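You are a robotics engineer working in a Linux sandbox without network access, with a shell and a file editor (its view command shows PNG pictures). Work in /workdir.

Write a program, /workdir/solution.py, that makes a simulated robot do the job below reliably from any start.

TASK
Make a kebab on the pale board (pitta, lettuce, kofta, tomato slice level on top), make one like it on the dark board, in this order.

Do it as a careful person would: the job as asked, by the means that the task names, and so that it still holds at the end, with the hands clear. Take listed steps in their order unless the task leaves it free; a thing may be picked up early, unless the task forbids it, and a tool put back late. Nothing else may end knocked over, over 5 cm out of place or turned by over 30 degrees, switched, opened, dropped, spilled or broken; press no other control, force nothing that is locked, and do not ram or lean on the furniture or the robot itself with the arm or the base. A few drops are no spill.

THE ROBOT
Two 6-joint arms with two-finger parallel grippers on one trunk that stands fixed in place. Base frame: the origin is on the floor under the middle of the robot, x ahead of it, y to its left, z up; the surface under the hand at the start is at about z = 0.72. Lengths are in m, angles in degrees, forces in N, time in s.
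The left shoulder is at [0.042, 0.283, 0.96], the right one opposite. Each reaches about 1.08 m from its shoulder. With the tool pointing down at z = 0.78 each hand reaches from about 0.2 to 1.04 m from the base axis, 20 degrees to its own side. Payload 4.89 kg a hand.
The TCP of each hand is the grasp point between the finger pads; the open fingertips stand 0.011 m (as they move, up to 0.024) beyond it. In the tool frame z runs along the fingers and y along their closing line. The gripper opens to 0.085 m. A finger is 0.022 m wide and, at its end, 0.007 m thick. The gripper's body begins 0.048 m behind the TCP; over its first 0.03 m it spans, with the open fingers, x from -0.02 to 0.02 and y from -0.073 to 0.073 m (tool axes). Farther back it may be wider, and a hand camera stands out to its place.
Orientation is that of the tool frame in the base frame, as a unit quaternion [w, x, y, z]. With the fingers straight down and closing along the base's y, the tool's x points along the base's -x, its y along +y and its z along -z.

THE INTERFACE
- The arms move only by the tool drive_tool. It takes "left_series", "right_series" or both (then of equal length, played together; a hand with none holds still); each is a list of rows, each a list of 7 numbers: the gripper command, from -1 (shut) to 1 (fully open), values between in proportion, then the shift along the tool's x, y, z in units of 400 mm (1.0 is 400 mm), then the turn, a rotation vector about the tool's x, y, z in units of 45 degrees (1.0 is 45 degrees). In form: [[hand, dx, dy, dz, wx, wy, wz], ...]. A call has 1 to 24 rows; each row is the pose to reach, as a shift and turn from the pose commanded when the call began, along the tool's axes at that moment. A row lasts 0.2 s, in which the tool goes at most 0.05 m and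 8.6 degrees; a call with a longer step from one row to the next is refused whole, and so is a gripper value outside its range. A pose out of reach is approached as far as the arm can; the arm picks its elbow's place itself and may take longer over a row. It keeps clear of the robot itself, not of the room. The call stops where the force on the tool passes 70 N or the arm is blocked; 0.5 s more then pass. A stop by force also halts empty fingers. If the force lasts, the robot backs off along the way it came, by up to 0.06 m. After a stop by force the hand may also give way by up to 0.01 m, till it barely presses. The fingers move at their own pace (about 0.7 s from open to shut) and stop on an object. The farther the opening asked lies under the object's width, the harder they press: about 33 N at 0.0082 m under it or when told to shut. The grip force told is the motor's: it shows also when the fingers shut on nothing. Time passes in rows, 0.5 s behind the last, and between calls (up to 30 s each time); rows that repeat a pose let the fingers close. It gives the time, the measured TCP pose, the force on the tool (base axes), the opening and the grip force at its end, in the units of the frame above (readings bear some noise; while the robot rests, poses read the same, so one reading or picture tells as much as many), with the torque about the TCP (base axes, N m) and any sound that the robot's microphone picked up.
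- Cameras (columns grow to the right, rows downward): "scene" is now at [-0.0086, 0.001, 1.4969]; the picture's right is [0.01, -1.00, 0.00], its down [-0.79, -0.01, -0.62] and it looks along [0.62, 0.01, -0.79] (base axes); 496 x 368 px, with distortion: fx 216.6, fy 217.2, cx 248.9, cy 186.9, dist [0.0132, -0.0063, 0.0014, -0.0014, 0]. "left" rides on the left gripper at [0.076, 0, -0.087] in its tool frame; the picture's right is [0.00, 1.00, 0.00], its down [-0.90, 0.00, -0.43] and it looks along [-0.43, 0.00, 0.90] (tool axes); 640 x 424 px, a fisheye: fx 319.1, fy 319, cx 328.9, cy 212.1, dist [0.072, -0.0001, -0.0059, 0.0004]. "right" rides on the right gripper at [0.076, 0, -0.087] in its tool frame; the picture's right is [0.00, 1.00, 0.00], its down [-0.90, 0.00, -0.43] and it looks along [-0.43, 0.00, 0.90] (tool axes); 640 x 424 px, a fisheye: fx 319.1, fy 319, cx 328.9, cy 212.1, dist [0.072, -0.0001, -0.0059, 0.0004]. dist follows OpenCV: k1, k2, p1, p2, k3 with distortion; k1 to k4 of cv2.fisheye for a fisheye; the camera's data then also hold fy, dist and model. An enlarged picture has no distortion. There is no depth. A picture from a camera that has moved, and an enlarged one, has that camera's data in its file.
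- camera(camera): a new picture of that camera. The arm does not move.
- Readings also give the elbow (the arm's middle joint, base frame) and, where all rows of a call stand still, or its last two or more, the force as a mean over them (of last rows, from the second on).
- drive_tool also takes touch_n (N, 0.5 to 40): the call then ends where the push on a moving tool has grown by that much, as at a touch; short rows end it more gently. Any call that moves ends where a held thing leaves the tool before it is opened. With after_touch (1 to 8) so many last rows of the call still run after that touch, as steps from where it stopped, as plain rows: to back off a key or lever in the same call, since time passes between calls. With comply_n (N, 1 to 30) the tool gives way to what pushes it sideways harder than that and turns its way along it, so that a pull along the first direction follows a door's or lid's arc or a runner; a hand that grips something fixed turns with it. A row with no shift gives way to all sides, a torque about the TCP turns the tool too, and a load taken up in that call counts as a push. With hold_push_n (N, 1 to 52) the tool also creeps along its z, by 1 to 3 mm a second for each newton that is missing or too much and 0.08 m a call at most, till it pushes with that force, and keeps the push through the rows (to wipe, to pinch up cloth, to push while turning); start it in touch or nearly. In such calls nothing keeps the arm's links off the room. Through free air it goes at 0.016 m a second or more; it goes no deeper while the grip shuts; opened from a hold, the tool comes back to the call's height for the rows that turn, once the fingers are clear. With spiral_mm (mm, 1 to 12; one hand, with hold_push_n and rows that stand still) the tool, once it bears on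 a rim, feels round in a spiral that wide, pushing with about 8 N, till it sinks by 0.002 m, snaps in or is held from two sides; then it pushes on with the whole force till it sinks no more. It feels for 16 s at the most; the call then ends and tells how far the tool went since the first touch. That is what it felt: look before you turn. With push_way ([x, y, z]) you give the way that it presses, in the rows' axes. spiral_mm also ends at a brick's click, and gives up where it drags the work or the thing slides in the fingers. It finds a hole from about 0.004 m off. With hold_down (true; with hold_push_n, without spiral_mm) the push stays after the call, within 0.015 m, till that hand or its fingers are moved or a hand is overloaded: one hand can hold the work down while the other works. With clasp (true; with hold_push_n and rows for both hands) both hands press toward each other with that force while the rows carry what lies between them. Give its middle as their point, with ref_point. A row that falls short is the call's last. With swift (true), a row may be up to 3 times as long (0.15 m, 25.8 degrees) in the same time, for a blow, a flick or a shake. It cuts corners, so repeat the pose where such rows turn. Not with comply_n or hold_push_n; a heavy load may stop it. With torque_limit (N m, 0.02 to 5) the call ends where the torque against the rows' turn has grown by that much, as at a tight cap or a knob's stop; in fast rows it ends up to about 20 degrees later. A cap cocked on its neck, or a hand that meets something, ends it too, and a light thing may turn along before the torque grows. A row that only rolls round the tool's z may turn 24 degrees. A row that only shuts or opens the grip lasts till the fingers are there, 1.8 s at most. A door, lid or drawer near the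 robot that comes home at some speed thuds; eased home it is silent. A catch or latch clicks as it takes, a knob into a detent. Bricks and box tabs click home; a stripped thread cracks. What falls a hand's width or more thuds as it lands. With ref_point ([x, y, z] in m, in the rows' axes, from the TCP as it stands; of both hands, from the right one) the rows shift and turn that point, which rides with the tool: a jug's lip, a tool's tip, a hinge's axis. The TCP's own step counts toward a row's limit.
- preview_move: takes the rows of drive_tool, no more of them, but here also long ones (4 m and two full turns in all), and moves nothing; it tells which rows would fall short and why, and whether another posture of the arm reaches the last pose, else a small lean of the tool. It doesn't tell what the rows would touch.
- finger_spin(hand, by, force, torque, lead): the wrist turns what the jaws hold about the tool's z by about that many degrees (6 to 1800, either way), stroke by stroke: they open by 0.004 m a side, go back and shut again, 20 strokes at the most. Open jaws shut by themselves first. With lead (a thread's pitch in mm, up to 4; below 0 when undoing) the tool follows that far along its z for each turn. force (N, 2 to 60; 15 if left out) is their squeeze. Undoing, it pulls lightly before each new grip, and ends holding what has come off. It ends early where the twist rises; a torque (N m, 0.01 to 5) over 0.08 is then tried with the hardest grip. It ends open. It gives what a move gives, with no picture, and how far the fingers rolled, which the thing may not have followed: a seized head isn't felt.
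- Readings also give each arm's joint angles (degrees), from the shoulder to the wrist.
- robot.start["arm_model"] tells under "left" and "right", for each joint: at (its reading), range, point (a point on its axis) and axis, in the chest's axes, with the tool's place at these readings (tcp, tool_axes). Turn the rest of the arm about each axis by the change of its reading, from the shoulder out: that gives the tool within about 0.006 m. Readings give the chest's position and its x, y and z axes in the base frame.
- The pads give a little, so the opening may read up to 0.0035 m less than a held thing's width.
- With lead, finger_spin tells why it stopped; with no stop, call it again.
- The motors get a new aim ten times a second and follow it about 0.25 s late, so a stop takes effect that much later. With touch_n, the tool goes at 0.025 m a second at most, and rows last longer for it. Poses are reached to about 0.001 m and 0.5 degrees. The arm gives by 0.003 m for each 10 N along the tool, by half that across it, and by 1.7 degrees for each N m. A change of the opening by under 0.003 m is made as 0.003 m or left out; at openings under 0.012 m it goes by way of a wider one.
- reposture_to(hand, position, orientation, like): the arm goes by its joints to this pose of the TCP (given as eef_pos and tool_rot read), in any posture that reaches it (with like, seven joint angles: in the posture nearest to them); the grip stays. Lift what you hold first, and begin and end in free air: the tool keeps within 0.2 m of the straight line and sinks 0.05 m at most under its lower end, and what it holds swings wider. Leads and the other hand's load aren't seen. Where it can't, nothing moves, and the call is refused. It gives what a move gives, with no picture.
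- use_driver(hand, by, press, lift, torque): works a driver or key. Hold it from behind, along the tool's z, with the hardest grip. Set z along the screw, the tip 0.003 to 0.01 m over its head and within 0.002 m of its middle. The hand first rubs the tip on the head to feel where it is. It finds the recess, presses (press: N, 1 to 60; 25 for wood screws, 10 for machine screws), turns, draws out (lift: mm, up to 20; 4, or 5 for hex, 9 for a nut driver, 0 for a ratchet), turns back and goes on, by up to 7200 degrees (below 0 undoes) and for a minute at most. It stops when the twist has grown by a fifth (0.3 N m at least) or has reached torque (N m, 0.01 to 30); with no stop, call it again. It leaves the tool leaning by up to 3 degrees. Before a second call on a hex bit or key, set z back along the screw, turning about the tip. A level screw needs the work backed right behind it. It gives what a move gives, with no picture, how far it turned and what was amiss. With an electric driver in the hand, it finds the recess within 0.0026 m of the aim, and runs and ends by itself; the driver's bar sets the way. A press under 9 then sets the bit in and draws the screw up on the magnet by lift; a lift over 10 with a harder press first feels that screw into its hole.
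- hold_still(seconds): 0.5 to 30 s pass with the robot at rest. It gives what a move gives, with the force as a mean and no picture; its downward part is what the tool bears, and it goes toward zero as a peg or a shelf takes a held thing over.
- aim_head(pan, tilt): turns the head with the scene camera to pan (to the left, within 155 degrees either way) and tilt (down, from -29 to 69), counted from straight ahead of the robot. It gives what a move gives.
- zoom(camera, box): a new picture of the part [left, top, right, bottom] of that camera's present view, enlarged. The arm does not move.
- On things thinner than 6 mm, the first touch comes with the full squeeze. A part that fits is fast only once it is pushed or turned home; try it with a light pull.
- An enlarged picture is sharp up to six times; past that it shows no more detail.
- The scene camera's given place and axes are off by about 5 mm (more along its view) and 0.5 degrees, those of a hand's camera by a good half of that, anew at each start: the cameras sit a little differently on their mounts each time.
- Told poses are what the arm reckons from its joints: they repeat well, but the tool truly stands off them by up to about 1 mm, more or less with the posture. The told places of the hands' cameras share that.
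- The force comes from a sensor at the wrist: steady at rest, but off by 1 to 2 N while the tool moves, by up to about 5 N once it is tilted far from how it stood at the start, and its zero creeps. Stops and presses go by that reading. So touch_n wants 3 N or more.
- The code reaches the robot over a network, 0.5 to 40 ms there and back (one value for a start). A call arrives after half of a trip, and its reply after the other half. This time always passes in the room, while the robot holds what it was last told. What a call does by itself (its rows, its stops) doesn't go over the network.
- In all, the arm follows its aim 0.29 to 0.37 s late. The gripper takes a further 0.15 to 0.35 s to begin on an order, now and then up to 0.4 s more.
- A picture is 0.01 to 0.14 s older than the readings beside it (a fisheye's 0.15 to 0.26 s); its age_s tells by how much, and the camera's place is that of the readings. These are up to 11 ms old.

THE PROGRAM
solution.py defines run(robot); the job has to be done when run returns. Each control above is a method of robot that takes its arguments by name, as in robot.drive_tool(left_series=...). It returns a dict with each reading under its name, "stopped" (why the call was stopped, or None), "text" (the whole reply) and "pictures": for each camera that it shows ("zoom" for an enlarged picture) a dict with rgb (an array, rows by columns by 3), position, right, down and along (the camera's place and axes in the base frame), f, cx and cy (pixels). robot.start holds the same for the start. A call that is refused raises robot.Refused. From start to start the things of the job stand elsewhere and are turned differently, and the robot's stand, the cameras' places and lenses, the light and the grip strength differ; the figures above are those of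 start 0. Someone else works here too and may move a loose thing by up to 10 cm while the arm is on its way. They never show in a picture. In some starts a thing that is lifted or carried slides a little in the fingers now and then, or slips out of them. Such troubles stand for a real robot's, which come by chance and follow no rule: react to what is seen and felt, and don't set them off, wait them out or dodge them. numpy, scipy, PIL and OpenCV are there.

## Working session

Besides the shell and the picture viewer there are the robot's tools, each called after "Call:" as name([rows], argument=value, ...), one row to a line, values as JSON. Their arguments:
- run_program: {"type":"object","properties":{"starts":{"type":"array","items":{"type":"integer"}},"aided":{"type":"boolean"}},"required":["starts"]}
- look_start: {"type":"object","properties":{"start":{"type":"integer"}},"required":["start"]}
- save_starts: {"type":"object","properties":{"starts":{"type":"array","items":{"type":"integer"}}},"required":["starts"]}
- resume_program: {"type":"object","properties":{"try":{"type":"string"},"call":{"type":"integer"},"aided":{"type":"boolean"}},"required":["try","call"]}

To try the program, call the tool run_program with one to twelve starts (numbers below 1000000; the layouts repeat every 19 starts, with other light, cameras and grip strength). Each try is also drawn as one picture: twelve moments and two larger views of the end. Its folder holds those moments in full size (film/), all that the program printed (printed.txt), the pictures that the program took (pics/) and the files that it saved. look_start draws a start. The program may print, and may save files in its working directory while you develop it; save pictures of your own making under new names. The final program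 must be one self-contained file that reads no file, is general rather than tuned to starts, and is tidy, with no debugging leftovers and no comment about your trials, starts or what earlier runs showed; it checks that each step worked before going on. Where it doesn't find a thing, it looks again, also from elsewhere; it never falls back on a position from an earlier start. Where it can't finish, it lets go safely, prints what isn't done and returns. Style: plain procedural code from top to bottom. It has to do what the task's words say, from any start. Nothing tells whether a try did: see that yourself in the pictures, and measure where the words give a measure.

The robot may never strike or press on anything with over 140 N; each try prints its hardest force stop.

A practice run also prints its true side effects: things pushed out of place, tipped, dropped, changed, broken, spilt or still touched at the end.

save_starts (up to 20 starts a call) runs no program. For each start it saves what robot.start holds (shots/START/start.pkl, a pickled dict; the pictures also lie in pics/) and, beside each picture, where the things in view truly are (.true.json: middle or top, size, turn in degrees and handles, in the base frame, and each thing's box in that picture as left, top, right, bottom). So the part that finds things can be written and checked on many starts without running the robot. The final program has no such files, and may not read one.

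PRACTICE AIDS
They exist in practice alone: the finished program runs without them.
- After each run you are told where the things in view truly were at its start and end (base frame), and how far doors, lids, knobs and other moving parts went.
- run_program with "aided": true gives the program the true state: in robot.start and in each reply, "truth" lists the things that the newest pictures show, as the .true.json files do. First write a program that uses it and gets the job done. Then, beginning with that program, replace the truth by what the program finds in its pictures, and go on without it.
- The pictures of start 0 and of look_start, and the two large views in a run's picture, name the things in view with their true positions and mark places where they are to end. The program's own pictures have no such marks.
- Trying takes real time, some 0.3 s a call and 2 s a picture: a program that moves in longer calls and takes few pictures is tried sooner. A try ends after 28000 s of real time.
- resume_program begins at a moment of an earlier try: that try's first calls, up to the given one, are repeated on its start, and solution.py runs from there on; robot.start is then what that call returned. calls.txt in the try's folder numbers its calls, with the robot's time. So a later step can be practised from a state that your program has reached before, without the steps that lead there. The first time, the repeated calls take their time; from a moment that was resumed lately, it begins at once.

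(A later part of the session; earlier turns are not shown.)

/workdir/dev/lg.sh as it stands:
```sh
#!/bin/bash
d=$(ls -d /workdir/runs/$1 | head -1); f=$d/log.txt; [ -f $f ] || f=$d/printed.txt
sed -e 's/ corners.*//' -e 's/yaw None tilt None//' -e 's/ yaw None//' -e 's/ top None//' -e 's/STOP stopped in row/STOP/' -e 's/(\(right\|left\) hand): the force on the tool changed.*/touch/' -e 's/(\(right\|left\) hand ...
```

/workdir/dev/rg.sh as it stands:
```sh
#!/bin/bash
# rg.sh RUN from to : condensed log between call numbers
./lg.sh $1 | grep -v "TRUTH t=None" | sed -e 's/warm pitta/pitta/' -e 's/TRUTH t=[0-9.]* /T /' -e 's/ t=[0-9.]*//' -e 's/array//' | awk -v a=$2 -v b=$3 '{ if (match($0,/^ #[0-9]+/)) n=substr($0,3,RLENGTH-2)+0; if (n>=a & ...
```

```bash
cd /workdir/dev; cat p3_move.py
```

```text
# ---------------------------------------------------------------- moving

def adopt_reading(cell, hand):
    """Takes the measured pose of a hand as the one that it is told to hold."""
    position, axes = cell["frame"][hand] = read_frame(cell["reading"], hand)
    opening = cell["pose"][hand][5]
    yaw = np.degrees(np.arctan2(-axes[1, 0], -axes[0, 0]))
    lean = np.degrees(np.arctan2(axes[:2, 2] @ heading(yaw + 90), -axes[2, 2]))
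    cell["pose"][hand] = np.array([*(position + finger_reach(opening) * axes[:, 2]), yaw, lean, opening])


def rows_to(cell, hand, poses):
    position, axes = cell["frame"][hand]
    rows = []
    for pose in poses:
        new_position, new_axes = tool_frame(pose)
        rows.append([2 * pose[5] / FULL_OPENING - 1, *(axes.T @ (new_position - position) / 0.4),
                     *(Rotation.from_matrix(axes.T @ new_axes).as_rotvec(degrees=True) / 45)])
    return {hand + "_series": np.array(rows).tolist()}


def drive(cell, hand, waypoints, step=0.045, **options):
    """Moves a hand through poses in straight lines. False if it was stopped or fell short."""
    poses = [cell["pose"][hand]]
    for goal in waypoints:
        stride = min(step, 0.045 - abs(finger_reach(goal[5]) - finger_reach(poses[-1][5])))
        count = max(1, distance(goal[:3], poses[-1][:3]) / stride, distance(goal[3:5], poses[-1][3:5]) / 7.5)
        line = np.linspace(poses[-1], goal, int(np.ceil(count)) + 1)[1:]
        line[:, 5] = goal[5]
        poses.extend(line)
    for first in range(1, len(poses), 22):
        part = poses[max(first - 1, 1):first + 22]
        reading = cell["reading"] = cell["robot"].drive_tool(**rows_to(cell, hand, part), **options)
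        cell["pose"][hand], cell["frame"][hand] = part[-1], tool_frame(part[-1])
        (position, axes), (told_position, told_axes) = read_frame(reading, hand), cell["frame"][hand]
        short, askew = distance(position, told_position), distance(axes, told_axes)
        if reading["stopped"] or short > 0.003 or askew > 0.04:
            adopt_reading(cell, hand)
        if reading["stopped"] or short > 0.015 or askew > 0.15:
            return False
    return True


def raised(pose, by):
    return pose + (0, 0, by, 0, 0, 0)


def opened(pose, opening):
    return np.append(pose[:5], opening)


def travel(cell, hand, goal, clear_z=CARRY_Z):
    """Moves a hand to a pose, keeping at least at clear_z between the two places."""
    pose = cell["pose"][hand]
    waypoints = []
    if distance(pose[:2], goal[:2]) > 0.02 or distance(pose[3:5], goal[3:5]) > 20:
        waypoints = [raised(end, clear_z - end[2]) for end in (pose, goal) if end[2] < clear_z - 0.005]
    return drive(cell, hand, waypoints + [goal])


def set_opening(cell, hand, opening, **options):
    """Moves the fingers alone. Gives the grip force."""
    row = [2 * float(opening) / FULL_OPENING - 1, 0, 0, 0, 0, 0, 0]
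    reading = cell["reading"] = cell["robot"].drive_tool(**{hand + "_series": [row]}, **options)
    position, axes = cell["frame"][hand]
    cell["pose"][hand] = np.array([*(position + finger_reach(opening) * axes[:, 2]), *cell["pose"][hand][3:5], opening])
    if reading["stopped"] or options:
        adopt_reading(cell, hand)
    return reading[hand + "_grip_force"]


def squeeze(cell, hand, openings, free, force):
    """Closes the fingers to each of these openings in turn, from a free one, until they grip with a force."""
    for opening in openings:
        if set_opening(cell, hand, opening) >= force:
            return True
        set_opening(cell, hand, free)
    return False


def press_on(cell, hand, xy, yaw, opening):
    """Lowers the fingertips from above the table's things until they press lightly on something."""
    over = upright(xy, TABLE_Z + 0.055, yaw, opening)
    return travel(cell, hand, over) and not drive(cell, hand, [raised(over, -0.06)], step=0.003, touch_n=3)


def in_reach(cell, hand, poses):
    """Whether a hand could go through these poses in turn."""
    path = [cell["pose"][hand]]
    for goal in poses:
        path.extend(np.linspace(path[-1], goal, int(abs(goal[3] - path[-1][3]) / 120) + 2)[1:])
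    try:
        return "would fall short" not in cell["robot"].preview_move(**rows_to(cell, hand, path[1:]))["text"]
    except cell["robot"].Refused:
        return False


def park(cell, hand):
    """Takes an empty hand up and to its own side, out of the way and out of the view."""
    goal = np.array([*PARKED[hand], 0, 0, FULL_OPENING])
    if distance(cell["pose"][hand][:3], goal[:3]) > 0.05:
        travel(cell, hand, goal)


def other_hand(hand):
    return "left" if hand == "right" else "right"


def holds(cell, hand):
    return cell["reading"][hand + "_grip_force"] > 0.55


def put_down(cell, hand):
    """Lowers whatever a hand still holds until it touches, and lets go."""
    if holds(cell, hand):
        pose = cell["pose"][hand]
        drive(cell, hand, [raised(pose, TABLE_Z + 0.004 - pose[2])], step=0.005, touch_n=3)
        set_opening(cell, hand, min(pose[5] + 0.025, FULL_OPENING))
        drive(cell, hand, [raised(cell["pose"][hand], 0.05)])


def wrist_yaw(cell, hand, yaw):
    """This yaw or its opposite: the one inside the wrist's range that is nearest to the present one."""
    yaws = wrap(yaw, 180) + np.array([-180, 0, 180])
    return min(yaws[np.abs(yaws) <= 105], key=lambda each: abs(each - cell["pose"][hand][3]))


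def viewing_yaw(cell, hand, thing):
    """The yaw at which the fingers close across a filling, and along a pitta or a board."""
    return wrist_yaw(cell, hand, thing["yaw"] + (0 if thing["kind"] in GRIPS else 90))


def choose_hand(cell, thing, target):
    """The hand that best reaches both a thing and where it is to go, with the other one parked."""
    stretch = {hand: max(distance(cell["axis"][hand], each["xy"]) for each in (thing, target)) for hand in PARKED}
    hand = "left" if thing["kind"] == "pitta" else "right"
    if stretch[hand] > REACH - 0.07:
        hand = min(stretch, key=stretch.get)
    park(cell, other_hand(hand))
    return hand


# ---------------------------------------------------------------- finding things

def look(cell, hand):
    """A classified picture from a hand's camera."""
    reading = cell["reading"]
    picture = dict(cell["robot"].camera(camera=hand)["pictures"][hand])
    picture["position"] = picture["position"] + read_frame(reading, hand)[1] @ cell["mount"][hand]
    return classify(picture, gripper_mask(picture, reading, hand))


def look_from(cell, hand, xy, z, yaw, opening=FULL_OPENING):
    """A classified picture with the fingertips at a place, or as near to it as the arm easily reaches."""
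    out = xy - cell["axis"][hand]
    out *= min(1, (REACH - 0.01 - 0.25 * (z - TABLE_Z)) / np.linalg.norm(out))
    travel(cell, hand, upright(cell["axis"][hand] + out, z, yaw, opening))
    return look(cell, hand)


def overview(cell):
    """A classified, enlarged picture of the table from the head, with both hands parked."""
    for hand in PARKED:
        park(cell, hand)
    whole = cell["robot"].camera(camera="scene")["pictures"]["scene"]
    corners = project(whole, [(*(TABLE_MIDDLE + (x, y)), TABLE_Z) for x in (-0.36, 0.36) for y in (-0.6, 0.6)])
    box = np.clip([corners.min(axis=0), corners.max(axis=0)], 0, whole["rgb"].shape[1::-1]).astype(int)
    return classify(cell["robot"].zoom(camera="scene", box=box.ravel().tolist())["pictures"]["zoom"])


def floor_heights(kind):
    """The heights at which a kind may rest when it is not on a board."""
    return {"pitta": (TRIVET_Z, TABLE_Z), **dict.fromkeys(BOARDS, (TABLE_Z,))}.get(kind, (TRAY_Z,))


def stack_height(cell, kind, xy):
    """The top of the board, or of the layers on it, that a thing here would rest on; None if there is none."""
    tops = [top_of(layer) for stack in cell["stacks"].values() for layer in stack
            if kind in LAYERS and layer["kind"] != kind and covers(layer, xy)]
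    return max(tops, default=None)


def settle(cell, view, kind, near, reach, but):
    """The outline of this kind that fits best near a place, at the height of whatever it lies on; or None."""
    expected = stack_height(cell, kind, near)
    heights = floor_heights(kind) + (() if expected is None else (expected,))
    found = [thing for thing in (locate(view, kind, z, near, reach, but) for z in heights) if thing]
    if not found:
        return None
    thing = max(found, key=lambda each: each["fit"] - distance(each["xy"], near) * 0.25 / max(reach, 0.12))
    z = stack_height(cell, kind, thing["xy"])
    if z is None and thing["z"] not in floor_heights(kind):
        z = floor_heights(kind)[-1]
    return thing if z in (None, thing["z"]) else locate(view, kind, z, thing["xy"], 0.03, but)


def spot(cell, view, kind, near, reach):
    """A thing of this kind in a view that is neither in the stock nor on a stack, or None.

    A pitta that does not lie flat is given with its "rim".
    """
    but = [*cell["stock"].get(kind, ()),
           *(layer for stack in cell["stacks"].values() for layer in stack[1:] if layer["kind"] == kind)]
    if kind != "pitta":
        return settle(cell, view, kind, near, reach, but)
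    bread = find_bread(view, TABLE_Z + 0.02, near, reach, but)
    flat = bread and settle(cell, view, kind, bread["xy"], 0.04, but)
    if flat is None or flat["fit"] < 0.45:
        return bread
    scale = (view["position"][2] - flat["z"] - SIZES[kind][3]) / (view["position"][2] - bread["z"])
    return flat if bread["area"] * scale ** 2 > FLAT_PITTA_AREA else bread


def search(cell, kind):
    """Looks all over the table for one of a kind that is not in the stock: from the head, then with each hand."""
    thing = spot(cell, overview(cell), kind, TABLE_MIDDLE, 0.6)
    for hand, side in (("left", 1), ("right", -1)):
        for x, y in ((0.42, 0.3), (0.72, 0.3), (0.72, 0.0), (0.42, 0.0)):
            if thing is None:
                park(cell, other_hand(hand))
                place = np.array([x, side * y])
                thing = spot(cell, look_from(cell, hand, place, TABLE_Z + 0.25, 0), kind, place, 0.3)
    return thing


def survey(cell):
    """Notes roughly where the ingredients and the boards are."""
    view = overview(cell)
    for kind in LAYERS:
        cell["stock"][kind] = []
        for _ in BOARDS:
            thing = locate(view, kind, floor_heights(kind)[0], TABLE_MIDDLE, 0.6, cell["stock"][kind])
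            if thing:
                cell["stock"][kind].append(thing)
    for kind in BOARDS:
        board = locate(view, kind, TABLE_Z, TABLE_MIDDLE, 0.6) or search(cell, kind)
        cell["stacks"][kind] = [board] if board else []


def inspect(cell, hand, thing):
    """Looks at a thing from above. Gives it as it really lies, with the view; None if it is nowhere near."""
    kind = thing["kind"]
    near, far = 0.10 if kind in GRIPS else 0.14, 0.24
    height = near
    for _ in range(5):
        yaw = viewing_yaw(cell, hand, thing)
        view = look_from(cell, hand, thing["xy"] + 0.03 * heading(yaw), thing["z"] + height, yaw)
        seen = spot(cell, view, kind, thing["xy"], 0.12 if height == near else 0.2)
        if seen and height == near and distance(seen["xy"], thing["xy"]) < 0.035:
            return dict(seen, view=view)
        if not seen and height == far:
            break
        thing, height = (seen, near) if seen else (thing, far)
    return None


def follow_stack(cell, view, stack):
    """Finds the top of a stack again, and notes it if the stack has been moved.

    False if the top is not seen, or has gone elsewhere without its board.
    """
    top = stack[-1]
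    but = [layer for other in cell["stacks"].values() for layer in other
           if other is not stack and layer["kind"] == top["kind"]]
    seen = locate(view, top["kind"], top["z"], top["xy"], 0.15, but)
    if seen is None:
        return False
    shift, turn = distance(seen["xy"], top["xy"]), wrap(seen["yaw"] - top["yaw"], 180)
    moved = [carried(layer, top, dict(seen, yaw=top["yaw"] + turn)) for layer in stack]
    if len(stack) > 1 and shift > 0.025 and fit_of(view, stack[0]) > fit_of(view, moved[0]):
        return False
    if len(stack) == 1 or shift > 0.008 or abs(turn) > 8:
        stack[:] = moved
    return True


def doubt_top(cell, stack):
    """Counts the top layer of a stack as stock again, so that it is looked at, and laid anew if need be."""
    top = stack.pop()
    cell["stock"][top["kind"]].insert(0, top)
```

```bash
cd /workdir/dev; cat p4_task.py
```

```text
# ---------------------------------------------------------------- the pitta

def drape_path(board, grip, lean, end):
    """Poses that lay a hanging pitta along a board, far end first, with the hand toward one end of the board."""
    azimuth = board["yaw"] + end + grip["slant"]
    far = board["xy"] + (grip["radius"] - 0.009) * heading(azimuth)
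    length = 2 * grip["radius"] - 0.004 - grip["depth"]
    arc = [(0, HANG_Z - top_of(board), 0.1)]
    arc += [(*(length * heading(angle) + (0, 0.006)), 1 - angle / 100) for angle in range(90, -1, -15)]
    return [np.array([*(far - back * heading(azimuth)), top_of(board) + up, wrap(azimuth + grip["turn"]),
                      share * lean, grip["opening"]]) for back, up, share in arc]


def kebab_behind(cell, xy, azimuth):
    """Whether the gripper's body, leaning back from a place, would stand over a kebab."""
    body = xy - np.outer(np.linspace(0.06, 0.17, 12), heading(azimuth))
    return any(covers(layer, body, 0.03).any() for stack in cell["stacks"].values() for layer in stack[2:])


def plan_drape(cell, hand, board, grip, first=()):
    """The lean and the board's end from which the hand, after the poses "first", can lay the pitta; or None."""
    for lean in np.sign(grip["lean"]) * np.array([40, 26, 14]) if grip["lean"] else [0]:
        for end in sorted((0, 180), key=lambda each: abs(drape_path(board, grip, lean, each)[0][3])):
            path, azimuth = drape_path(board, grip, lean, end), board["yaw"] + end + grip["slant"]
            if abs(path[0][3]) > 150 or abs(lean) > 30 and kebab_behind(cell, path[-1][:2], azimuth):
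                continue
            if in_reach(cell, hand, [*first, path[1], path[-1], path[-1] - (*(0.04 * heading(azimuth)), 0, 0, 0, 0)]):
                return lean, end
    return None


def find_overhang(cell, hand, pitta, board):
    """A grip on a part of the pitta's rim that stands free over the table, near one of its ends; or None."""
    for axis in sorted((pitta["yaw"], pitta["yaw"] + 180), key=lambda each: heading(each)[1]):
        yaw = viewing_yaw(cell, hand, pitta)
        view = look_from(cell, hand, pitta["xy"] - 0.115 * heading(axis) + 0.03 * heading(yaw), CARRY_Z, yaw)
        seen = locate(view, "pitta", pitta["z"], pitta["xy"], 0.03)
        if seen is None or distance(seen["xy"], pitta["xy"]) > 0.02:
            return None
        for slant, (lean, room) in product((0, -8, 8, -16, 16, -24, 24, -32, 32), SCOOPS):
            azimuth = axis + slant
            radius, z = measure_rim((pitta["view"], view), pitta["xy"], azimuth)
            rim = pitta["xy"] - radius * heading(azimuth)
            if z < TABLE_Z + 0.016 or not rim_is_free(view, rim, azimuth, z, room) or kebab_behind(cell, rim, azimuth):
                continue
            side = np.sign(wrap(azimuth))
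            grip = {"rim": rim, "z": z, "azimuth": azimuth, "slant": slant, "radius": radius, "depth": SCOOP_DEPTH,
                    "turn": -90 * side, "lean": side * lean, "opening": 0.003}
            outside = scoop_path(grip)[0]
            if plan_drape(cell, hand, board, grip, [raised(outside, CARRY_Z - outside[2]), outside]):
                return grip
    return None


def scoop_path(grip):
    """Poses that slide the lower finger under the free rim and bring it up as the fingers close."""
    azimuth, lean = grip["azimuth"], grip["lean"]
    outside, under, inside = (grip["rim"] + (grip["depth"] - back) * heading(azimuth) for back in (0.028, 0.003, 0))
    low = max(grip["z"] - 0.016, TABLE_Z + 0.009)
    return [leaning(outside, low, azimuth, lean, 0.046), leaning(under, low, azimuth, lean, 0.046),
            leaning(under, low + 0.009, azimuth, lean, 0.028),
            opened(leaning(inside, TRIVET_Z + 0.004, azimuth, lean, 0), 0.014)]


def scoop_pitta(cell, hand, grip):
    """Takes the free rim by its two faces."""
    outside, under, *closing = scoop_path(grip)
    if not travel(cell, hand, raised(outside, 0.04)):
        return False
    if drive(cell, hand, [outside, under], step=0.005, touch_n=4):
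        for pose in closing:
            drive(cell, hand, [pose])
        if squeeze(cell, hand, (0.0052, 0.0045, 0.0038, 0.003, 0.0015), 0.014, PITTA_FORCE):
            return True
    drive(cell, hand, [raised(outside, 0.007), raised(outside, 0.05)], step=0.02)
    return False


def choose_gather(cell, hand, pitta, board, failed):
    """A grip across an end of a flat pitta, or away from the fold of a folded one, unlike those that have failed."""
    if "rim" in pitta:
        sides = np.roll(pitta["rim"], -1, axis=0) - pitta["rim"]
        fold = np.linalg.norm(sides, axis=1).argmax()
        turns = (0, -35, 35, -70, 70, 180)
        away = np.degrees(np.arctan2(*sides[fold][::-1])) + 90
        away += 180 * (heading(away) @ (pitta["xy"] - pitta["rim"][fold]) < 0)
        ends = [(pitta["rim"][np.argmax(pitta["rim"] @ heading(away + turn))], away + turn + 180, abs(turn) / 150)
                for turn in turns]
    else:
        ends = [(pitta["xy"] - SIZES["pitta"][0] * heading(axis), axis, 0)
                for axis in (pitta["yaw"], pitta["yaw"] + 180)]
    ends.sort(key=lambda end: end[2] + sum(np.exp(-distance(end[0], other) / 0.03) for other in failed))
    for rim, azimuth, _ in ends:
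        grip = {"rim": rim, "azimuth": azimuth, "slant": 0, "radius": SIZES["pitta"][0], "depth": GATHER_DEPTH,
                "turn": wrist_yaw(cell, hand, azimuth) - azimuth, "lean": 0, "opening": 0.008}
        if plan_drape(cell, hand, board, grip, [upright(rim, CARRY_Z, azimuth + grip["turn"], 0.08)]):
            return grip
    return None


def gather_pitta(cell, hand, grip):
    """Gathers an end of the pitta up between the fingers and holds it lightly."""
    xy = grip["rim"] + grip["depth"] * heading(grip["azimuth"])
    if not press_on(cell, hand, xy, grip["azimuth"] + grip["turn"], 0.08):
        return False
    low = raised(cell["pose"][hand], 0.001)
    drive(cell, hand, [opened(low, opening) for opening in np.linspace(0.074, 0.02, 10)], touch_n=12)
    return squeeze(cell, hand, (0.008, 0.006, 0.004), 0.02, PITTA_FORCE)


def holds_pitta(cell, hand):
    """Whether a pitta hangs from an upright hand: by the grip force or, as the dough yields, by sight."""
    return holds(cell, hand) or bread_on_fingers(look(cell, hand), cell["pose"][hand])


def lift_pitta(cell, hand, azimuth):
    """Peels the gripped pitta up until it hangs."""
    start = cell["pose"][hand]
    forward = np.array([*heading(azimuth), 0, 0, 0, 0])
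    arc = [raised(start + 0.135 * (1 - cos) * forward, 0.15 * sin) * (1, 1, 1, 1, cos, 1)
           for cos, sin in heading(np.arange(15, 76, 15)).T]
    hanging = upright(start[:2] + 0.09 * forward[:2], HANG_Z, start[3], start[5])
    return drive(cell, hand, arc + [hanging], step=0.03) and holds_pitta(cell, hand)


def drape_pitta(cell, hand, grip, stack):
    """Carries the hanging pitta to its board and lays it there. Gives the azimuth along which it lies, or None."""
    grip = dict(grip, opening=cell["pose"][hand][5])
    plan = plan_drape(cell, hand, stack[0], grip)
    if plan is None:
        return None
    yaw = drape_path(stack[0], grip, *plan)[0][3]
    for _ in range(3):
        above = upright(stack[0]["xy"], HANG_Z, yaw, grip["opening"])
        if not drive(cell, hand, [above], step=0.035) or not holds_pitta(cell, hand):
            return None
        if follow_stack(cell, look(cell, hand), stack) and distance(stack[0]["xy"], above[:2]) < 0.04:
            break
    lean, end = plan_drape(cell, hand, stack[0], grip) or plan
    path = drape_path(stack[0], grip, lean, end)
    if drive(cell, hand, path[:1], step=0.03) and drive(cell, hand, path[1:], step=0.02):
        return stack[0]["yaw"] + end + grip["slant"]
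    return None


def hold_down(cell, hand, low, azimuth):
    """Presses lightly on a laid pitta as near to the other, leaning hand as there is room. Gives the gap, or 0."""
    for turn, room in ((180, 0.125), (90, 0.15), (-90, 0.15)):
        gap, yaw = room - 0.0017 * abs(low[4]), wrap(azimuth + turn)
        xy = low[:2] + gap * heading(azimuth)
        beside = upright(xy + 0.04 * heading(azimuth), CARRY_Z, yaw, 0.02)
        if abs(yaw) < 120 and in_reach(cell, hand, [beside, upright(xy, low[2], yaw, 0.02)]):
            if travel(cell, hand, beside) and press_on(cell, hand, xy, yaw, 0.02):
                set_opening(cell, hand, 0.02, hold_push_n=4, hold_down=True)
                return gap
    return 0


def leave_pitta(cell, hand, grip, azimuth):
    """Opens the fingers and draws them out of the laid pitta, while the other hand holds it down.

    The soft dough may cling to a pad, so the fingers shut and open again a few times on the way.
    """
    low, gap = cell["pose"][hand], 0
    if grip["lean"]:
        gap = hold_down(cell, other_hand(hand), low, azimuth)
        drive(cell, hand, [leaning(low[:2], low[2], azimuth, low[4], 0.022)])
    else:
        drive(cell, hand, [opened(low, opening) for opening in np.linspace(0.02, 0.08, 5)])
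    low = cell["pose"][hand]
    for pull in max(0.9 * gap, 0.05) + np.linspace(0, min(2 * gap, 0.1), 5):
        drive(cell, hand, [low - (*(pull * tool_frame(low)[1][:, 2]), 0, 0, 0)], step=0.01)
        set_opening(cell, hand, 0)
        set_opening(cell, hand, low[5])
    park(cell, other_hand(hand))
    drive(cell, hand, [cell["pose"][hand] * (1, 1, 1, 1, 0, 1)])


def lay_pitta(cell, hand, grip, stack):
    """Lifts the gripped pitta, lays it on its board and lets go; again, if it has stayed on the fingers."""
    azimuth = grip["azimuth"]
    for again in range(4):
        if not lift_pitta(cell, hand, azimuth):
            return False
        if again and not bread_on_fingers(look(cell, hand), cell["pose"][hand]):
            set_opening(cell, hand, 0.03)
            return True
        azimuth = drape_pitta(cell, hand, grip, stack)
        if azimuth is None:
            return False
        leave_pitta(cell, hand, grip, azimuth)
        pitta = spot(cell, look(cell, hand), "pitta", stack[0]["xy"], 0.06)
        if pitta and "rim" not in pitta and distance(pitta["xy"], stack[0]["xy"]) < 0.03:
            return True
        set_opening(cell, hand, 0)
    return False


def slide_pitta(cell, hand, pitta, board):
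    """Presses lightly on a pitta that lies flat on its board and slides it to the middle."""
    way = board["xy"] - pitta["xy"]
    lead = way / max(np.linalg.norm(way), 0.01)
    if press_on(cell, hand, pitta["xy"] + 0.02 * lead, viewing_yaw(cell, hand, pitta), 0.06):
        shift = (*(way + 0.005 * lead), -0.0005, wrap(board["yaw"] - pitta["yaw"], 180), 0, 0)
        drive(cell, hand, [cell["pose"][hand] + shift], step=0.005, touch_n=8)
    drive(cell, hand, [raised(cell["pose"][hand], 0.04)])


def move_pitta(cell, hand, pitta, stack, failed):
    """Tries to bring a pitta onto the middle of a board. Gives where it should be now."""
    board = stack[0]
    laid = dict(pitta, xy=board["xy"], yaw=board["yaw"], z=top_of(board))
    if "rim" not in pitta and covers(board, pitta["xy"], -0.01):
        slide_pitta(cell, hand, pitta, board)
        return laid
    grip = find_overhang(cell, hand, pitta, board) if pitta["z"] == TRIVET_Z else None
    if grip is None and (pitta["z"] != TRIVET_Z or len(failed) > 1) or len(failed) > 4:
        grip = choose_gather(cell, hand, pitta, board, failed)
    failed.append(grip["rim"] if grip else pitta["xy"])
    if grip is None or not (scoop_pitta if grip["lean"] else gather_pitta)(cell, hand, grip):
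        return pitta
    if lay_pitta(cell, hand, grip, stack):
        return dict(laid, xy=stack[0]["xy"], yaw=stack[0]["yaw"])
    put_down(cell, hand)
    return dict(pitta, xy=cell["pose"][hand][:2])


# ---------------------------------------------------------------- the fillings

def choose_grip(thing, failed):
    """The grip with the most room for the fingers, and unlike those that have failed."""
    taken = clutter(thing["view"], thing)
    footprint = np.stack(np.meshgrid(np.linspace(-0.011, 0.011, 12), np.linspace(-0.001, 0.0085, 11))).reshape(2, -1)
    grips = []
    for along, turn, width, drawback in GRIPS[thing["kind"]]:
        frame = {"xy": point_on(thing, along, 0), "yaw": thing["yaw"] + turn}
        for left, right in product(np.minimum(width + np.array([0.008, 0.012, 0.016]), FULL_OPENING) / 2, repeat=2):
            pads = np.array([point_on(frame, 0, left), point_on(frame, 0, -right)])
            cost = drawback + 15 * abs(left - right) - 10 * (left + right - width)
            for side, gap in ((1, left), (-1, right)):
                cost += taken(point_on(frame, footprint[0, :, None], side * (gap + footprint[1, :, None])))
            cost += sum(np.exp(-distance(pads, other) / 0.008) for other in failed)
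            grips.append({"cost": cost, "along": along, "turn": turn, "width": width, "pads": pads,
                          "across": (left - right) / 2, "opening": left + right})
    return min(grips, key=lambda grip: grip["cost"])


def grip_pose(cell, hand, thing, grip, height):
    yaw = thing["yaw"] + grip["turn"]
    xy = point_on(thing, grip["along"], 0) + grip["across"] * heading(yaw + 90)
    return upright(xy, thing["z"] + height, wrist_yaw(cell, hand, yaw), grip["opening"])


def make_room(cell, hand, thing):
    """Moves a filling a little, after a finger has come down on something beside it.

    From the tray's low rim that finger pushes it inward; from anything higher the hand drags it away.
    """
    low = raised(cell["pose"][hand], 0.001)
    if low[2] < thing["z"] + 0.012:
        drive(cell, hand, [low, low + (*(0.014 * inward(thing, low[3])), 0, 0, 0, 0)], step=0.004, touch_n=6)
    elif drive(cell, hand, [raised(low, 0.025)]) and press_on(cell, hand, thing["xy"], low[3], 0.015):
        drive(cell, hand, [cell["pose"][hand] + (*(0.038 * free_way(thing)), 0, 0, 0, 0)], step=0.004, touch_n=6)
    drive(cell, hand, [raised(cell["pose"][hand], 0.025)])


def pick_filling(cell, hand, thing, grip, leeway):
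    """Grips a filling lightly from above. Gives it as it lies between the fingers, or None.

    The fingers feel their way down, and may be stopped higher than the filling's underside by the leeway.
    """
    give, deeper, height = SQUEEZES[thing["kind"]]
    travel(cell, hand, grip_pose(cell, hand, thing, grip, 0.04))
    seen = spot(cell, look(cell, hand), thing["kind"], thing["xy"], 0.03)
    if seen is None or distance(seen["xy"], thing["xy"]) > 0.012:
        return None
    seen["yaw"] = thing["yaw"] + wrap(seen["yaw"] - thing["yaw"], 180)
    over = grip_pose(cell, hand, seen, grip, 0.022)
    if not travel(cell, hand, over):
        return None
    touched = not drive(cell, hand, [raised(over, -0.03)], step=0.003, touch_n=3)
    floor = cell["pose"][hand][2] if touched else seen["z"]
    if floor > seen["z"] + height + leeway:
        make_room(cell, hand, thing)
        return None
    underside, first = min(floor, seen["z"] + 0.002), grip["width"] - give
    tips = max(floor + 0.001, underside + height) + finger_reach(first - deeper) - finger_reach(grip["opening"])
    drive(cell, hand, [raised(over, tips - over[2])])
    if squeeze(cell, hand, first - deeper * np.arange(5), grip["opening"], FILLING_FORCE):
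        return dict(seen, xy=seen["xy"] + over[:2] - point_on(seen, grip["along"], 0), z=underside)
    return None


def approach_stack(cell, hand, thing, stack):
    """Carries a filling to the side of a stack and finds the stack again. Gives the view, or None."""
    start = cell["pose"][hand]
    for side, z in ((1, CARRY_Z), (1, CARRY_Z + 0.06), (-1, CARRY_Z + 0.12), (1, CARRY_Z + 0.03), (-1, CARRY_Z)):
        top = stack[-1]
        yaw = wrist_yaw(cell, hand, top["yaw"])
        aside = heading(yaw + 90) * (0.08 if thing["kind"] == "tomato" else 0.125)
        aside *= side if aside @ (start[:2] - top["xy"]) > 0 else -side
        view = look_from(cell, hand, top["xy"] + aside + 0.03 * heading(yaw), z, yaw, start[5])
        if not holds(cell, hand):
            return None
        if follow_stack(cell, view, stack) and distance(stack[-1]["xy"], top["xy"]) < 0.03:
            return view
    doubt_top(cell, stack)
    return None


def lay_filling(cell, hand, thing, grip, stack):
    """Carries the gripped filling to a stack, sets it on the middle of the top layer and lets go."""
    start = cell["pose"][hand]
    view = approach_stack(cell, hand, thing, stack)
    if view is None:
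        return False
    beside, below = cell["pose"][hand], stack[-1]
    held = carried(thing, place_of(start), place_of(beside))
    held = slid(view, held) or held
    turn = wrap(below["yaw"] - (beside[3] if held["kind"] == "tomato" else held["yaw"]), 180)
    goal = carried(place_of(beside), held, {"xy": below["xy"], "z": top_of(below) + 0.001, "yaw": held["yaw"] + turn})
    down = upright(goal["xy"], goal["z"], goal["yaw"], start[5])
    if not travel(cell, hand, raised(down, 0.022)) or not holds(cell, hand):
        return False
    drive(cell, hand, [down], step=0.004, touch_n=3)
    set_opening(cell, hand, min(grip["width"] + 0.011, FULL_OPENING))
    drive(cell, hand, [raised(cell["pose"][hand], 0.03)], step=0.015)
    return True


def slid(view, held):
    """A held filling as it now lies, if it is clearly seen to have slid in the fingers; else None."""
    seen = locate(view, held["kind"], held["z"], held["xy"], 0.03)
    if seen is None or seen["fit"] < 0.45:
        return None
    turned = held["kind"] != "tomato" and abs(wrap(seen["yaw"] - held["yaw"], 180)) > 6
    return seen if turned or distance(seen["xy"], held["xy"]) > 0.007 else None


def move_filling(cell, hand, thing, stack, failed):
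    """Tries to bring a filling onto a stack. Gives where it should be now."""
    grip = choose_grip(thing, failed)
    gripped = pick_filling(cell, hand, thing, grip, 0.004 + 0.001 * len(failed))
    if gripped is None:
        failed.append(grip["pads"])
        return thing
    vacant = cell["vacant"].setdefault(thing["kind"], cell["pose"][hand])
    if lay_filling(cell, hand, gripped, grip, stack):
        return dict(thing, xy=stack[-1]["xy"], yaw=stack[-1]["yaw"], z=top_of(stack[-1]))
    if holds(cell, hand):
        travel(cell, hand, opened(raised(vacant, 0.02), cell["pose"][hand][5]))
        put_down(cell, hand)
    return dict(thing, xy=cell["pose"][hand][:2], yaw=cell["pose"][hand][3])


# ---------------------------------------------------------------- the job

def lies_right(thing, below, slack):
    """Whether a layer lies flat on the middle of the one below, and along it."""
    centred = np.all(np.abs(offset_from(below, thing["xy"])) <= slack * np.array(TOLERANCE[thing["kind"]]))
    aligned = thing["kind"] == "tomato" or abs(wrap(thing["yaw"] - below["yaw"], 180)) < 20 * slack
    return centred and aligned and "rim" not in thing


def add_layer(cell, stack):
    """Puts the next ingredient on a stack, until it is seen to lie right there. False if that cannot be done.

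    If the layer below is in doubt, the ingredient goes back into the stock.
    """
    kind = next_layer(stack)
    stock = cell["stock"][kind]
    thing, failed = stock.pop(0) if stock else None, []
    for attempt in range(ATTEMPTS + 1):
        thing = thing or search(cell, kind) or (stock.pop(0) if stock else None)
        if thing is None:
            return False
        hand = choose_hand(cell, thing, stack[-1])
        thing = inspect(cell, hand, thing)
        if thing and lies_right(thing, stack[-1], max(1, 0.8 + attempt / ATTEMPTS)):
            stack.append(thing)
            return True
        if thing and attempt < ATTEMPTS:
            thing = (move_pitta if kind == "pitta" else move_filling)(cell, hand, thing, stack, failed)
        if next_layer(stack) != kind:
            stock.insert(0, thing)
            return True
    return False


def build_up(cell, stack):
    """Adds layers to a stack until it is a kebab. False if that cannot be done."""
    for _ in range(3 * len(LAYERS)):
        if next_layer(stack) is None or not add_layer(cell, stack):
            break
    return next_layer(stack) is None


def make_kebabs(cell):
    """Makes the kebabs in turn, then looks at the top of each once more. Gives what is not done, or None."""
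    survey(cell)
    for board, stack in cell["stacks"].items():
        if not stack:
            return f"the {board} was not found"
        if not build_up(cell, stack):
            return f"the kebab on the {board} lacks its {next_layer(stack)} and all that comes after it"
    for board, stack in cell["stacks"].items():
        doubt_top(cell, stack)
        if not build_up(cell, stack):
            return f"the {next_layer(stack)} on the {board} has not stayed in its place"
    return None


def run(robot):
    start = robot.start
    cell = {"robot": robot, "reading": start, "axis": {}, "pose": {}, "frame": {}, "mount": {},
            "stock": {}, "stacks": {}, "vacant": {}}
    for hand in PARKED:
        cell["axis"][hand] = np.add(start["chest position"], start["arm_model"][hand]["point"][0])[:2]
        cell["pose"][hand] = upright((0, 0), 0, 0, FULL_OPENING)
        adopt_reading(cell, hand)
        cell["mount"][hand] = mount_error(start, hand)
    try:
        undone = make_kebabs(cell)
    except robot.Refused as refusal:
        undone = f"the kebabs are unfinished, as the robot refused a call ({refusal})"
    for hand in PARKED:
        put_down(cell, hand)
        park(cell, hand)
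    print("Both kebabs are made." if undone is None else f"Not done: {undone}.")
```

```bash
cd /workdir/dev; cat hooks.py; cat build.sh; cat sm.py | head -60; ls ../runs | tail -14; ./rg.sh 066_start60 0 60 60
```

```text
# ================= development hooks =================
import time as _time, pickle as _pickle
_D = {"truth": [], "n": 0, "t": 0}
_K = {'warm pitta': 'pitta', 'cos lettuce leaf': 'lettuce', 'lamb kofta': 'kofta', 'tomato slice': 'tomato'}
np.set_printoptions(precision=4, suppress=True, linewidth=200)
_print = print
_LOG = open("log.txt", "w", buffering=1)
def print(*a, **k):
    _print(*a, file=_LOG)
    if a and str(a[0]).startswith(("Both", "Not done")): _print(*a)
def _note(r):
    T = r.get("truth")
    if isinstance(T, dict): T = T.get("things")
    if not T: return
    _D["now"] = T
    old = _D["truth"]
    for t in T:
        same = [o for o in old if o["name"] == t["name"]]
        o = min(same, key=lambda o: distance(o["centre"], t["centre"])) if same else None
        if o is None or distance(o["centre"], t["centre"]) > 0.004:
            print(f"      TRUTH t={r.get('t')} {t['name']} {t['centre']} yaw {t.get('yaw')} tilt {t.get('tilt')} top {t.get('top_z')}" + (f" corners {t['corners']}" if 'corners' in t and o else ""))
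            old.append(t)
class _Robot:
    def __init__(s, robot): s._r = robot; s.start = robot.start; s.Refused = robot.Refused
    def __getattr__(s, name):
        def call(**kw):
            r = getattr(s._r, name)(**kw); _D["n"] += 1; _D["t"] = r.get("t", _D["t"])
            if name == "drive_tool":
                h = "left" if "left_series" in kw else "right"
                print(f"  #{_D['n']} t={r['t']} {h[0]} rows {len(kw[h+'_series'])} p {r[h+'_eef_pos']} F {r[h+'_force']} w {r[h+'_width']} gf {r[h+'_grip_force']}", {k: v for k, v in kw.items() if 'series' not in k} or "", "STOP " + r["stopped"][:110] if r["stopped"] else "", "SOUND " + str(r.get("sound")) if r.get("sound") else "")
            elif name == "preview_move":
                _D["n"] += 0
                if "would fall short" in r["text"]: print(f"  #{_D['n']} preview", r["text"][:160].replace("\n", " "))
            else:
                print(f"  #{_D['n']} t={r.get('t')} {name} {kw}")
            _note(r)
            return r
        return call
def _wrap(name, show=None):
    f = globals()[name]
    def g(*a, **k):
        r = f(*a, **k)
        print(f" {name}:", show(a, r) if show else r)
        return r
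    globals()[name] = g
def _thing(a, r):
    if r and "rim" in r: return f"HEAP {r['xy']} area {r['area']:.4f}"
    if r is None: return "None"
    s = f"{r['kind']} {r['xy']} yaw {r['yaw']:.0f} z {r['z']:.4f} fit {r['fit']:.2f}"
    T = [t for t in _D.get("now", []) if _K.get(t["name"], t["name"]) == r["kind"]]
    if T:
        t = min(T, key=lambda t: distance(t["centre"][:2], r["xy"]))
        s += f" | err {((r['xy'] - t['centre'][:2]) * 1000).round(1)} true z {t['centre'][2]} yaw {t.get('yaw')}"
    return s
_wrap("choose_grip", lambda a, r: {k: np.round(v, 3).tolist() for k, v in r.items() if k != "pads"})
_classify = classify
def classify(picture, mask=1):
    _D["k"] = _D.get("k", 0) + 1
    _pickle.dump({"picture": {k: v for k, v in picture.items() if k != "rgb"}, "png": cv2.imencode(".png", picture["rgb"])[1], "mask": None if np.isscalar(mask) else np.packbits(mask), "truth": _D.get("now"), "n": _D["n"]}, open(f"view{_D['n']:03d}.pkl", "wb"))
    return _classify(picture, mask)
for _n in ("spot", "inspect", "search", "pick_filling", "slid"): _wrap(_n, _thing)
for _n in ("measure_rim", "find_overhang", "plan_drape", "choose_hand", "lies_right", "add_layer", "mount_error", "scoop_pitta", "gather_pitta", "hold_down", "leave_pitta", "bread_on_fingers", "slide_pitta"): _wrap(_n)
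_wrap("follow_stack", lambda a, r: f"{r} " + _thing(a, a[2][-1]))
_wrap("survey", lambda a, r: "\n   ".join([""] + [_thing(a, t) for v in [*a[0]["stock"].values(), *a[0]["stacks"].values()] for t in v]))
_run = run
def run(robot):
    _note(robot.start); t0 = _time.time()
    _run(_Robot(robot)); print("real", t0, _time.time() - t0, "robot", _D["t"])
_wrap("choose_gather", lambda a, r: r and f"{r['rim']} az {r['azimuth']:.0f}")
_wrap("squeeze"); _wrap("lift_pitta"); _wrap("approach_stack", lambda a, r: r is not None)
_wrap("free_way")
#!/bin/bash
cd /workdir/dev
cat p1_head.py p2_see.py p3_move.py p4_task.py "$@" > /workdir/solution.py
python -m py_compile /workdir/solution.py && wc -l /workdir/solution.py
import re,glob,sys,os
for d in sorted(glob.glob('/workdir/runs/'+sys.argv[1]),key=lambda d:(d.split('_start')[0],int(d.split('start')[-1]))):
    L=open(d+'/log.txt').read().split('\n'); out=[]; cur=''; gf=w=None; n=0; prev=''
    for l in L:
        m=re.match(r'\s+#(\d+) t=([\d.]+) ([lr]) rows.* w ([\d.]+) gf ([\d.]+)',l)
        if m:
            n=m[1]; w,gf=m[4],m[5]
            if 'held thing left' in l: cur+=f' LOST#{n}'
            elif 'STOP' in l and 'force on the tool changed' not in l: cur+=f' STOP#{n}'
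            if 'SOUND' in l: cur+=f' SOUND#{n}'
        elif l.startswith(' squeeze:'): cur+=f" {gf}N" if 'True' in l else f' nogrip#{n}'
        elif l.startswith((' scoop_pitta: False',' gather_pitta: False',' pick_filling: None')): cur+=f' miss#{n}'
        elif l.startswith(' gather_pitta: True'): cur+='(gather)'
        elif l.startswith(' inspect: HEAP'): cur+=f' heap#{n}'
        elif l.startswith(' inspect: None'): cur+=f' gone#{n}'
        elif l.startswith(' search:'): cur+=' search'+('0' if l.endswith('search: None') else '')
        elif l.startswith(' find_overhang: None'): cur+=' noover'
        elif l.startswith(' follow_stack: False'): cur+=f' nostack#{n}'
        elif l.startswith(' slid:') and 'None' not in l: cur+=' slid'
        elif l.startswith(' bread_on_fingers'): cur+=f' CLING#{n}' if 'True' in l else f' unsure#{n}'
        elif l.startswith(' hold_down: False'): cur+=' nopin'
        elif l.startswith(' strand_seen: True'): cur+=f' strand#{n}'
        elif l.startswith('=== '): cur+=' <'+l[12:]+'>'
        elif l.startswith(' free_way'): cur+=' drag'
        elif l.startswith(' slide_pitta'): cur+=' slide'
        elif l.startswith(' lift_pitta: False'): cur+=f' liftfail#{n}'
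        elif l.startswith(' approach_stack: False'): cur+=f' carryfail#{n}'
        elif l.startswith(' add_layer'): out.append(cur.strip()); cur=''
        elif l.startswith(('Not done','Traceback')): cur+=' '+l[:60]
        elif l.startswith('real'): cur+=' t='+l.split()[-1]
    print(d[14:],' | '.join(out+[cur.strip()]))
065_start49
065_start52
066_start57
066_start58
066_start59
066_start60
066_start61
066_start62
066_start63
066_start64
066_start65
066_start66
066_start67
066_start68
 T pitta [0.55, 0.214, 0.745] top 0.758
 T pitta [0.746, 0.192, 0.751] top 0.755
 T leaf [0.63, -0.489, 0.732] yaw -78.0 tilt 0
 T leaf [0.727, -0.468, 0.732] yaw -78.0 tilt 2
 T lamb kofta [0.481, -0.524, 0.734] top 0.744
 T lamb kofta [0.551, -0.511, 0.733] top 0.743
 T tomato slice [0.771, -0.183, 0.729] top 0.733
 T tomato slice [0.746, -0.255, 0.729] top 0.733
 T pale board [0.498, 0.034, 0.729] yaw -98.0 tilt 0
 T dark board [0.536, -0.249, 0.729] yaw 5.0 tilt 0
 T white fillings tray [0.608, -0.495, 0.726] yaw -78.0 tilt 0
 T slatted trivet [0.585, 0.25, 0.734] yaw -90.0 tilt 0
 T slatted trivet [0.746, 0.193, 0.734] yaw -120.0 tilt 0
 T white tomato dish [0.759, -0.219, 0.724] yaw -109.0 tilt 0
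 mount_error: [0.0004 0.0027 0.0008]
 mount_error: [0.0006 0.0012 0.0029]
 #1 l x13 p [0.4491, 0.5593, 1.0107] w 0.0851 gf 0.0 
 #2 r x4 p [0.4498, -0.5604, 1.0112] w 0.0851 gf 0.0 
 survey: 
 pitta [0.752 0.195] yaw 59 z 0.7480 fit 0.65 | err [6. 3.] tz 0.751
 pitta [0.547 0.214] yaw 74 z 0.7480 fit 0.59 | err [-3. 0.] tz 0.745
 lettuce [ 0.641 -0.487] yaw 101 z 0.7240 fit 0.70 | err [11. 2.] tz 0.732 yaw -78.0
 lettuce [ 0.738 -0.465] yaw 100 z 0.7240 fit 0.71 | err [11. 3.] tz 0.732 yaw -78.0
 kofta [ 0.559 -0.508] yaw 104 z 0.7240 fit 0.55 | err [8. 3.] tz 0.733
 kofta [ 0.49 -0.524] yaw 100 z 0.7240 fit 0.47 | err [9. 0.] tz 0.734
 tomato [ 0.778 -0.181] yaw 0 z 0.7240 fit 0.58 | err [7. 2.] tz 0.729
 tomato [ 0.753 -0.253] yaw 0 z 0.7240 fit 0.58 | err [7. 2.] tz 0.729
 pale board [0.501 0.034] yaw 82 z 0.7200 fit 0.69 | err [3. 0.] tz 0.729 yaw -98.0
 dark board [ 0.539 -0.248] yaw 5 z 0.7200 fit 0.77 | err [3. 1.] tz 0.729 yaw 5.0
 #5 l x12 p [0.7775, 0.1801, 0.8986] w 0.0851 gf 0.0 
 spot: pitta [0.7457 0.1915] yaw 61 z 0.7480 fit 0.70 | err [-0.3 -0.5] tz 0.751
 #7 l x3 p [0.828, 0.2769, 0.8309] w 0.0851 gf 0.0 
 measure_rim: ((0.0865), (0.751))
 find_overhang: {rim: ([0.7876, 0.2671]), z: (0.751), azimuth: (241.0), slant: 0, radius: (0.0865), depth: 0.018, turn: (90.0), lean: (-60.0), opening: 0.003}
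 #10 l x9 p [0.7954, 0.2814, 0.8055] w 0.0465 gf 0.1 
 #11 l x15 p [0.7834, 0.2594, 0.7653] w 0.0465 gf 0.0 
 #12 l x1 p [0.7867, 0.265, 0.7678] w 0.0284 gf 0.0 
 #13 l x1 p [0.7886, 0.2687, 0.7635] w 0.0145 gf 0.0 
 #14 l x1 p [0.7885, 0.2687, 0.7635] w 0.0036 gf 1.5 
 #15 l x1 p [0.7886, 0.2687, 0.7635] w 0.0139 gf 0.0 
 #16 l x1 p [0.7885, 0.2687, 0.7637] w 0.0026 gf 3.8 
 #17 l x13 p [0.7354, 0.1727, 0.978] w 0.002 gf 2.7 
 T pitta [0.735, 0.175, 0.853] top 0.971
 #19 l x8 p [0.5011, 0.0338, 0.9782] w 0.002 gf 2.8 
 T pitta [0.502, 0.035, 0.851] top 0.972
 follow_stack: True pale board [0.499 0.032] yaw 82 z 0.7200 fit 0.69 | err [ 1. -2.] tz 0.729 yaw -98.0
 #22 l x3 p [0.4884, -0.0431, 0.9781] w 0.002 gf 3.0 
 T pitta [0.492, -0.038, 0.851] top 0.971
 #23 l x15 p [0.5114, 0.1199, 0.7621] w 0.0023 gf 3.7 
 T pitta [0.497, 0.032, 0.743] top 0.757
 #25 r x19 p [0.4953, 0.0089, 0.8439] w 0.0201 gf 0.1 
 #26 r x2 p [0.5005, 0.0483, 0.7994] w 0.0201 gf 0.0 
 #27 r x20 p [0.5009, 0.0488, 0.7646] w 0.0201 gf 0.1 STOP 14 touch
 #28 r x1 p [0.5009, 0.0489, 0.7645] w 0.0201 gf 0.1 {hold_push_n: 4, hold_down: True} 
 hold_down: 0.057
 #29 l x1 p [0.5095, 0.1111, 0.7689] w 0.0221 gf 0.0 
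 #30 l x6 p [0.5145, 0.1445, 0.8082] w 0.0221 gf 0.0 
 #31 l x1 p [0.5145, 0.1445, 0.8081] w 0.0 gf 30.0 
 #32 l x1 p [0.5145, 0.1444, 0.8082] w 0.0221 gf 0.0 
 #33 l x3 p [0.5166, 0.16, 0.8272] w 0.0221 gf 0.1 
```

```bash
cd /workdir/dev; grep -n "measure_rim\|find_overhang\|scoop_pitta\|slatted\|squeeze" ../runs/066_start60/log.txt | cut -c1-220 | head -40; cat vr.py; cat rg.sh; ls ../runs/066_start60 | head -60 | tr '\n' ' '
```

```text
12:      TRUTH t=0.0 slatted trivet [0.585, 0.25, 0.734] yaw -90.0 tilt 0 top None
13:      TRUTH t=0.0 slatted trivet [0.746, 0.193, 0.734] yaw -120.0 tilt 0 top None
40: measure_rim: (np.float64(0.08650000000000005), np.float64(0.751))
42: find_overhang: {'rim': array([0.7876, 0.2671]), 'z': np.float64(0.751), 'azimuth': np.float64(241.0), 'slant': 0, 'radius': np.float64(0.08650000000000005), 'depth': 0.018, 'turn': np.float64(90.0), 'lean': np.float6
50: squeeze: True
51: scoop_pitta: True
114: squeeze: True
149: squeeze: True
184: squeeze: True
214: measure_rim: (np.float64(0.10050000000000006), np.float64(0.745))
219: find_overhang: {'rim': array([0.5658, 0.3151]), 'z': np.float64(0.745), 'azimuth': np.float64(262.0), 'slant': 0, 'radius': np.float64(0.10050000000000006), 'depth': 0.018, 'turn': np.float64(90.0), 'lean': np.float
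223:      TRUTH t=170.7 slatted trivet [0.585, 0.238, 0.734] yaw -87.0 tilt 0 top None
228:      TRUTH t=175.2 slatted trivet [0.585, 0.235, 0.739] yaw -87.0 tilt 4 top None
229: squeeze: True
230: scoop_pitta: True
233:      TRUTH t=177.7 slatted trivet [0.632, 0.154, 0.759] yaw 73.0 tilt 150 top None
237:      TRUTH t=180.2 slatted trivet [0.632, 0.159, 0.743] yaw 73.0 tilt 169 top None
252: squeeze: True
275: squeeze: True
388: squeeze: True
423: squeeze: True
458: squeeze: True
import pickle,cv2,sys,glob,numpy as np
cols=int(sys.argv[1]); W=1560//cols; ims=[]
for n in sys.argv[2:]:
    if not n.isdigit(): d=n; continue
    f=min(glob.glob(f'/workdir/runs/{d}/view*.pkl'),key=lambda f:abs(int(f.split('view')[-1][:-4])-int(n)-0.1))
    im=cv2.imdecode(pickle.load(open(f,'rb'))['png'],1)[...,::-1]
    im=cv2.resize(im,(W,W*424//640),interpolation=cv2.INTER_AREA).copy(); cv2.putText(im,d+' '+f.split('view')[-1][:-4],(3,14),0,.5,(0,255,255),1); ims.append(im)
while len(ims)%cols: ims.append(ims[0]*0)
cv2.imwrite('/tmp/a.png',np.vstack([np.hstack(ims[i:i+cols]) for i in range(0,len(ims),cols)]))
#!/bin/bash
# rg.sh RUN from to : condensed log between call numbers
./lg.sh $1 | grep -v "TRUTH t=None" | sed -e 's/warm pitta/pitta/' -e 's/TRUTH t=[0-9.]* /T /' -e 's/ t=[0-9.]*//' -e 's/array//' | awk -v a=$2 -v b=$3 '{ if (match($0,/^ #[0-9]+/)) n=substr($0,3,RLENGTH-2)+0; if (n>=a && n<=b) print }' | grep -v "^ inspect: [plkt]\|lift_pitta: True\|scoop_pitta: True" | head -${4:-45}
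calls.txt film film.png log.txt pics printed.txt solution.py view004.pkl view006.pkl view008.pkl view020.pkl view047.pkl view049.pkl view052.pkl view054.pkl view060.pkl view066.pkl view068.pkl view070.pkl view076.pkl view082.pkl view084.pkl view086.pkl view092.pkl view098.pkl view101.pkl view103.pkl view115.pkl view127.pkl view129.pkl view142.pkl view163.pkl view166.pkl view169.pkl view190.pkl view193.pkl view196.pkl view199.pkl view201.pkl view207.pkl view209.pkl view215.pkl view221.pkl view223.pkl view225.pkl view231.pkl view237.pkl view239.pkl view241.pkl view247.pkl view253.pkl view255.pkl view257.pkl 
```

```bash
cd /workdir/dev; ./rg.sh 066_start60 99 116 40; python vr.py 2 066_start60 101 103
```

```text
 #99 r x15 p [0.4495, -0.5591, 1.0111] w 0.0848 gf 0.1 
 #100 l x9 p [0.5754, 0.206, 0.8992] w 0.0851 gf 0.0 
 spot: pitta [0.5518 0.2156] yaw 82 z 0.7480 fit 0.76 | err [1.8 1.6] tz 0.744
 #102 l x4 p [0.5976, 0.3243, 0.8314] w 0.0851 gf 0.0 
 measure_rim: ((0.1005), (0.745))
 #104 preview left hand would fall short: row 4, 5 (row 4: joint 3 at its end (1 is at the shoulder); short by 0.079 m and 11.0 degrees; no clear posture reaches the last
 #105 preview left hand would fall short: row 5 (row 5: the arm would meet the other arm; short by 0.042 m and 0.0 degrees; no clear posture reaches the last pose from he
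 #106 preview left hand would fall short: row 4, 5 (row 4: joint 3 at its end (1 is at the shoulder); short by 0.03 m and 3.0 degrees; no clear posture reaches the last p
 find_overhang: {rim: ([0.5658, 0.3151]), z: (0.745), azimuth: (262.0), slant: 0, radius: (0.1005), depth: 0.018, turn: (90.0), lean: (-60.0), opening: 0.003}
 #108 l x9 p [0.5687, 0.331, 0.8] w 0.0465 gf 0.1 
 #109 l x15 p [0.5645, 0.3064, 0.7598] w 0.0465 gf 0.4 
 T pitta [0.551, 0.204, 0.744] top 0.758
 T slatted trivet [0.585, 0.238, 0.734] yaw -87.0 tilt 0
 #110 l x1 p [0.566, 0.3123, 0.7619] w 0.0284 gf 1.1 
 #111 l x1 p [0.5667, 0.3168, 0.7644] w 0.0145 gf 0.5 
 #112 l x1 p [0.5667, 0.3169, 0.7643] w 0.0089 gf 27.6 
 T pitta [0.55, 0.2, 0.747] top 0.762
 T slatted trivet [0.585, 0.235, 0.739] yaw -87.0 tilt 4
 #113 l x13 p [0.552, 0.222, 0.912] w 0.0053 gf 0.0 STOP 10 LOST
 T pitta [0.551, 0.201, 0.727] top 0.747
 T slatted trivet [0.632, 0.154, 0.759] yaw 73.0 tilt 150
 lift_pitta: False
 #114 l x4 p [0.5807, 0.2094, 0.8983] w 0.0851 gf 0.0 
 T slatted trivet [0.632, 0.159, 0.743] yaw 73.0 tilt 169
 spot: pitta [0.5526 0.2016] yaw 72 z 0.7200 fit 0.61 | err [0.6 0.6] tz 0.725
 choose_gather: [0.5265 0.1212] az 72
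```

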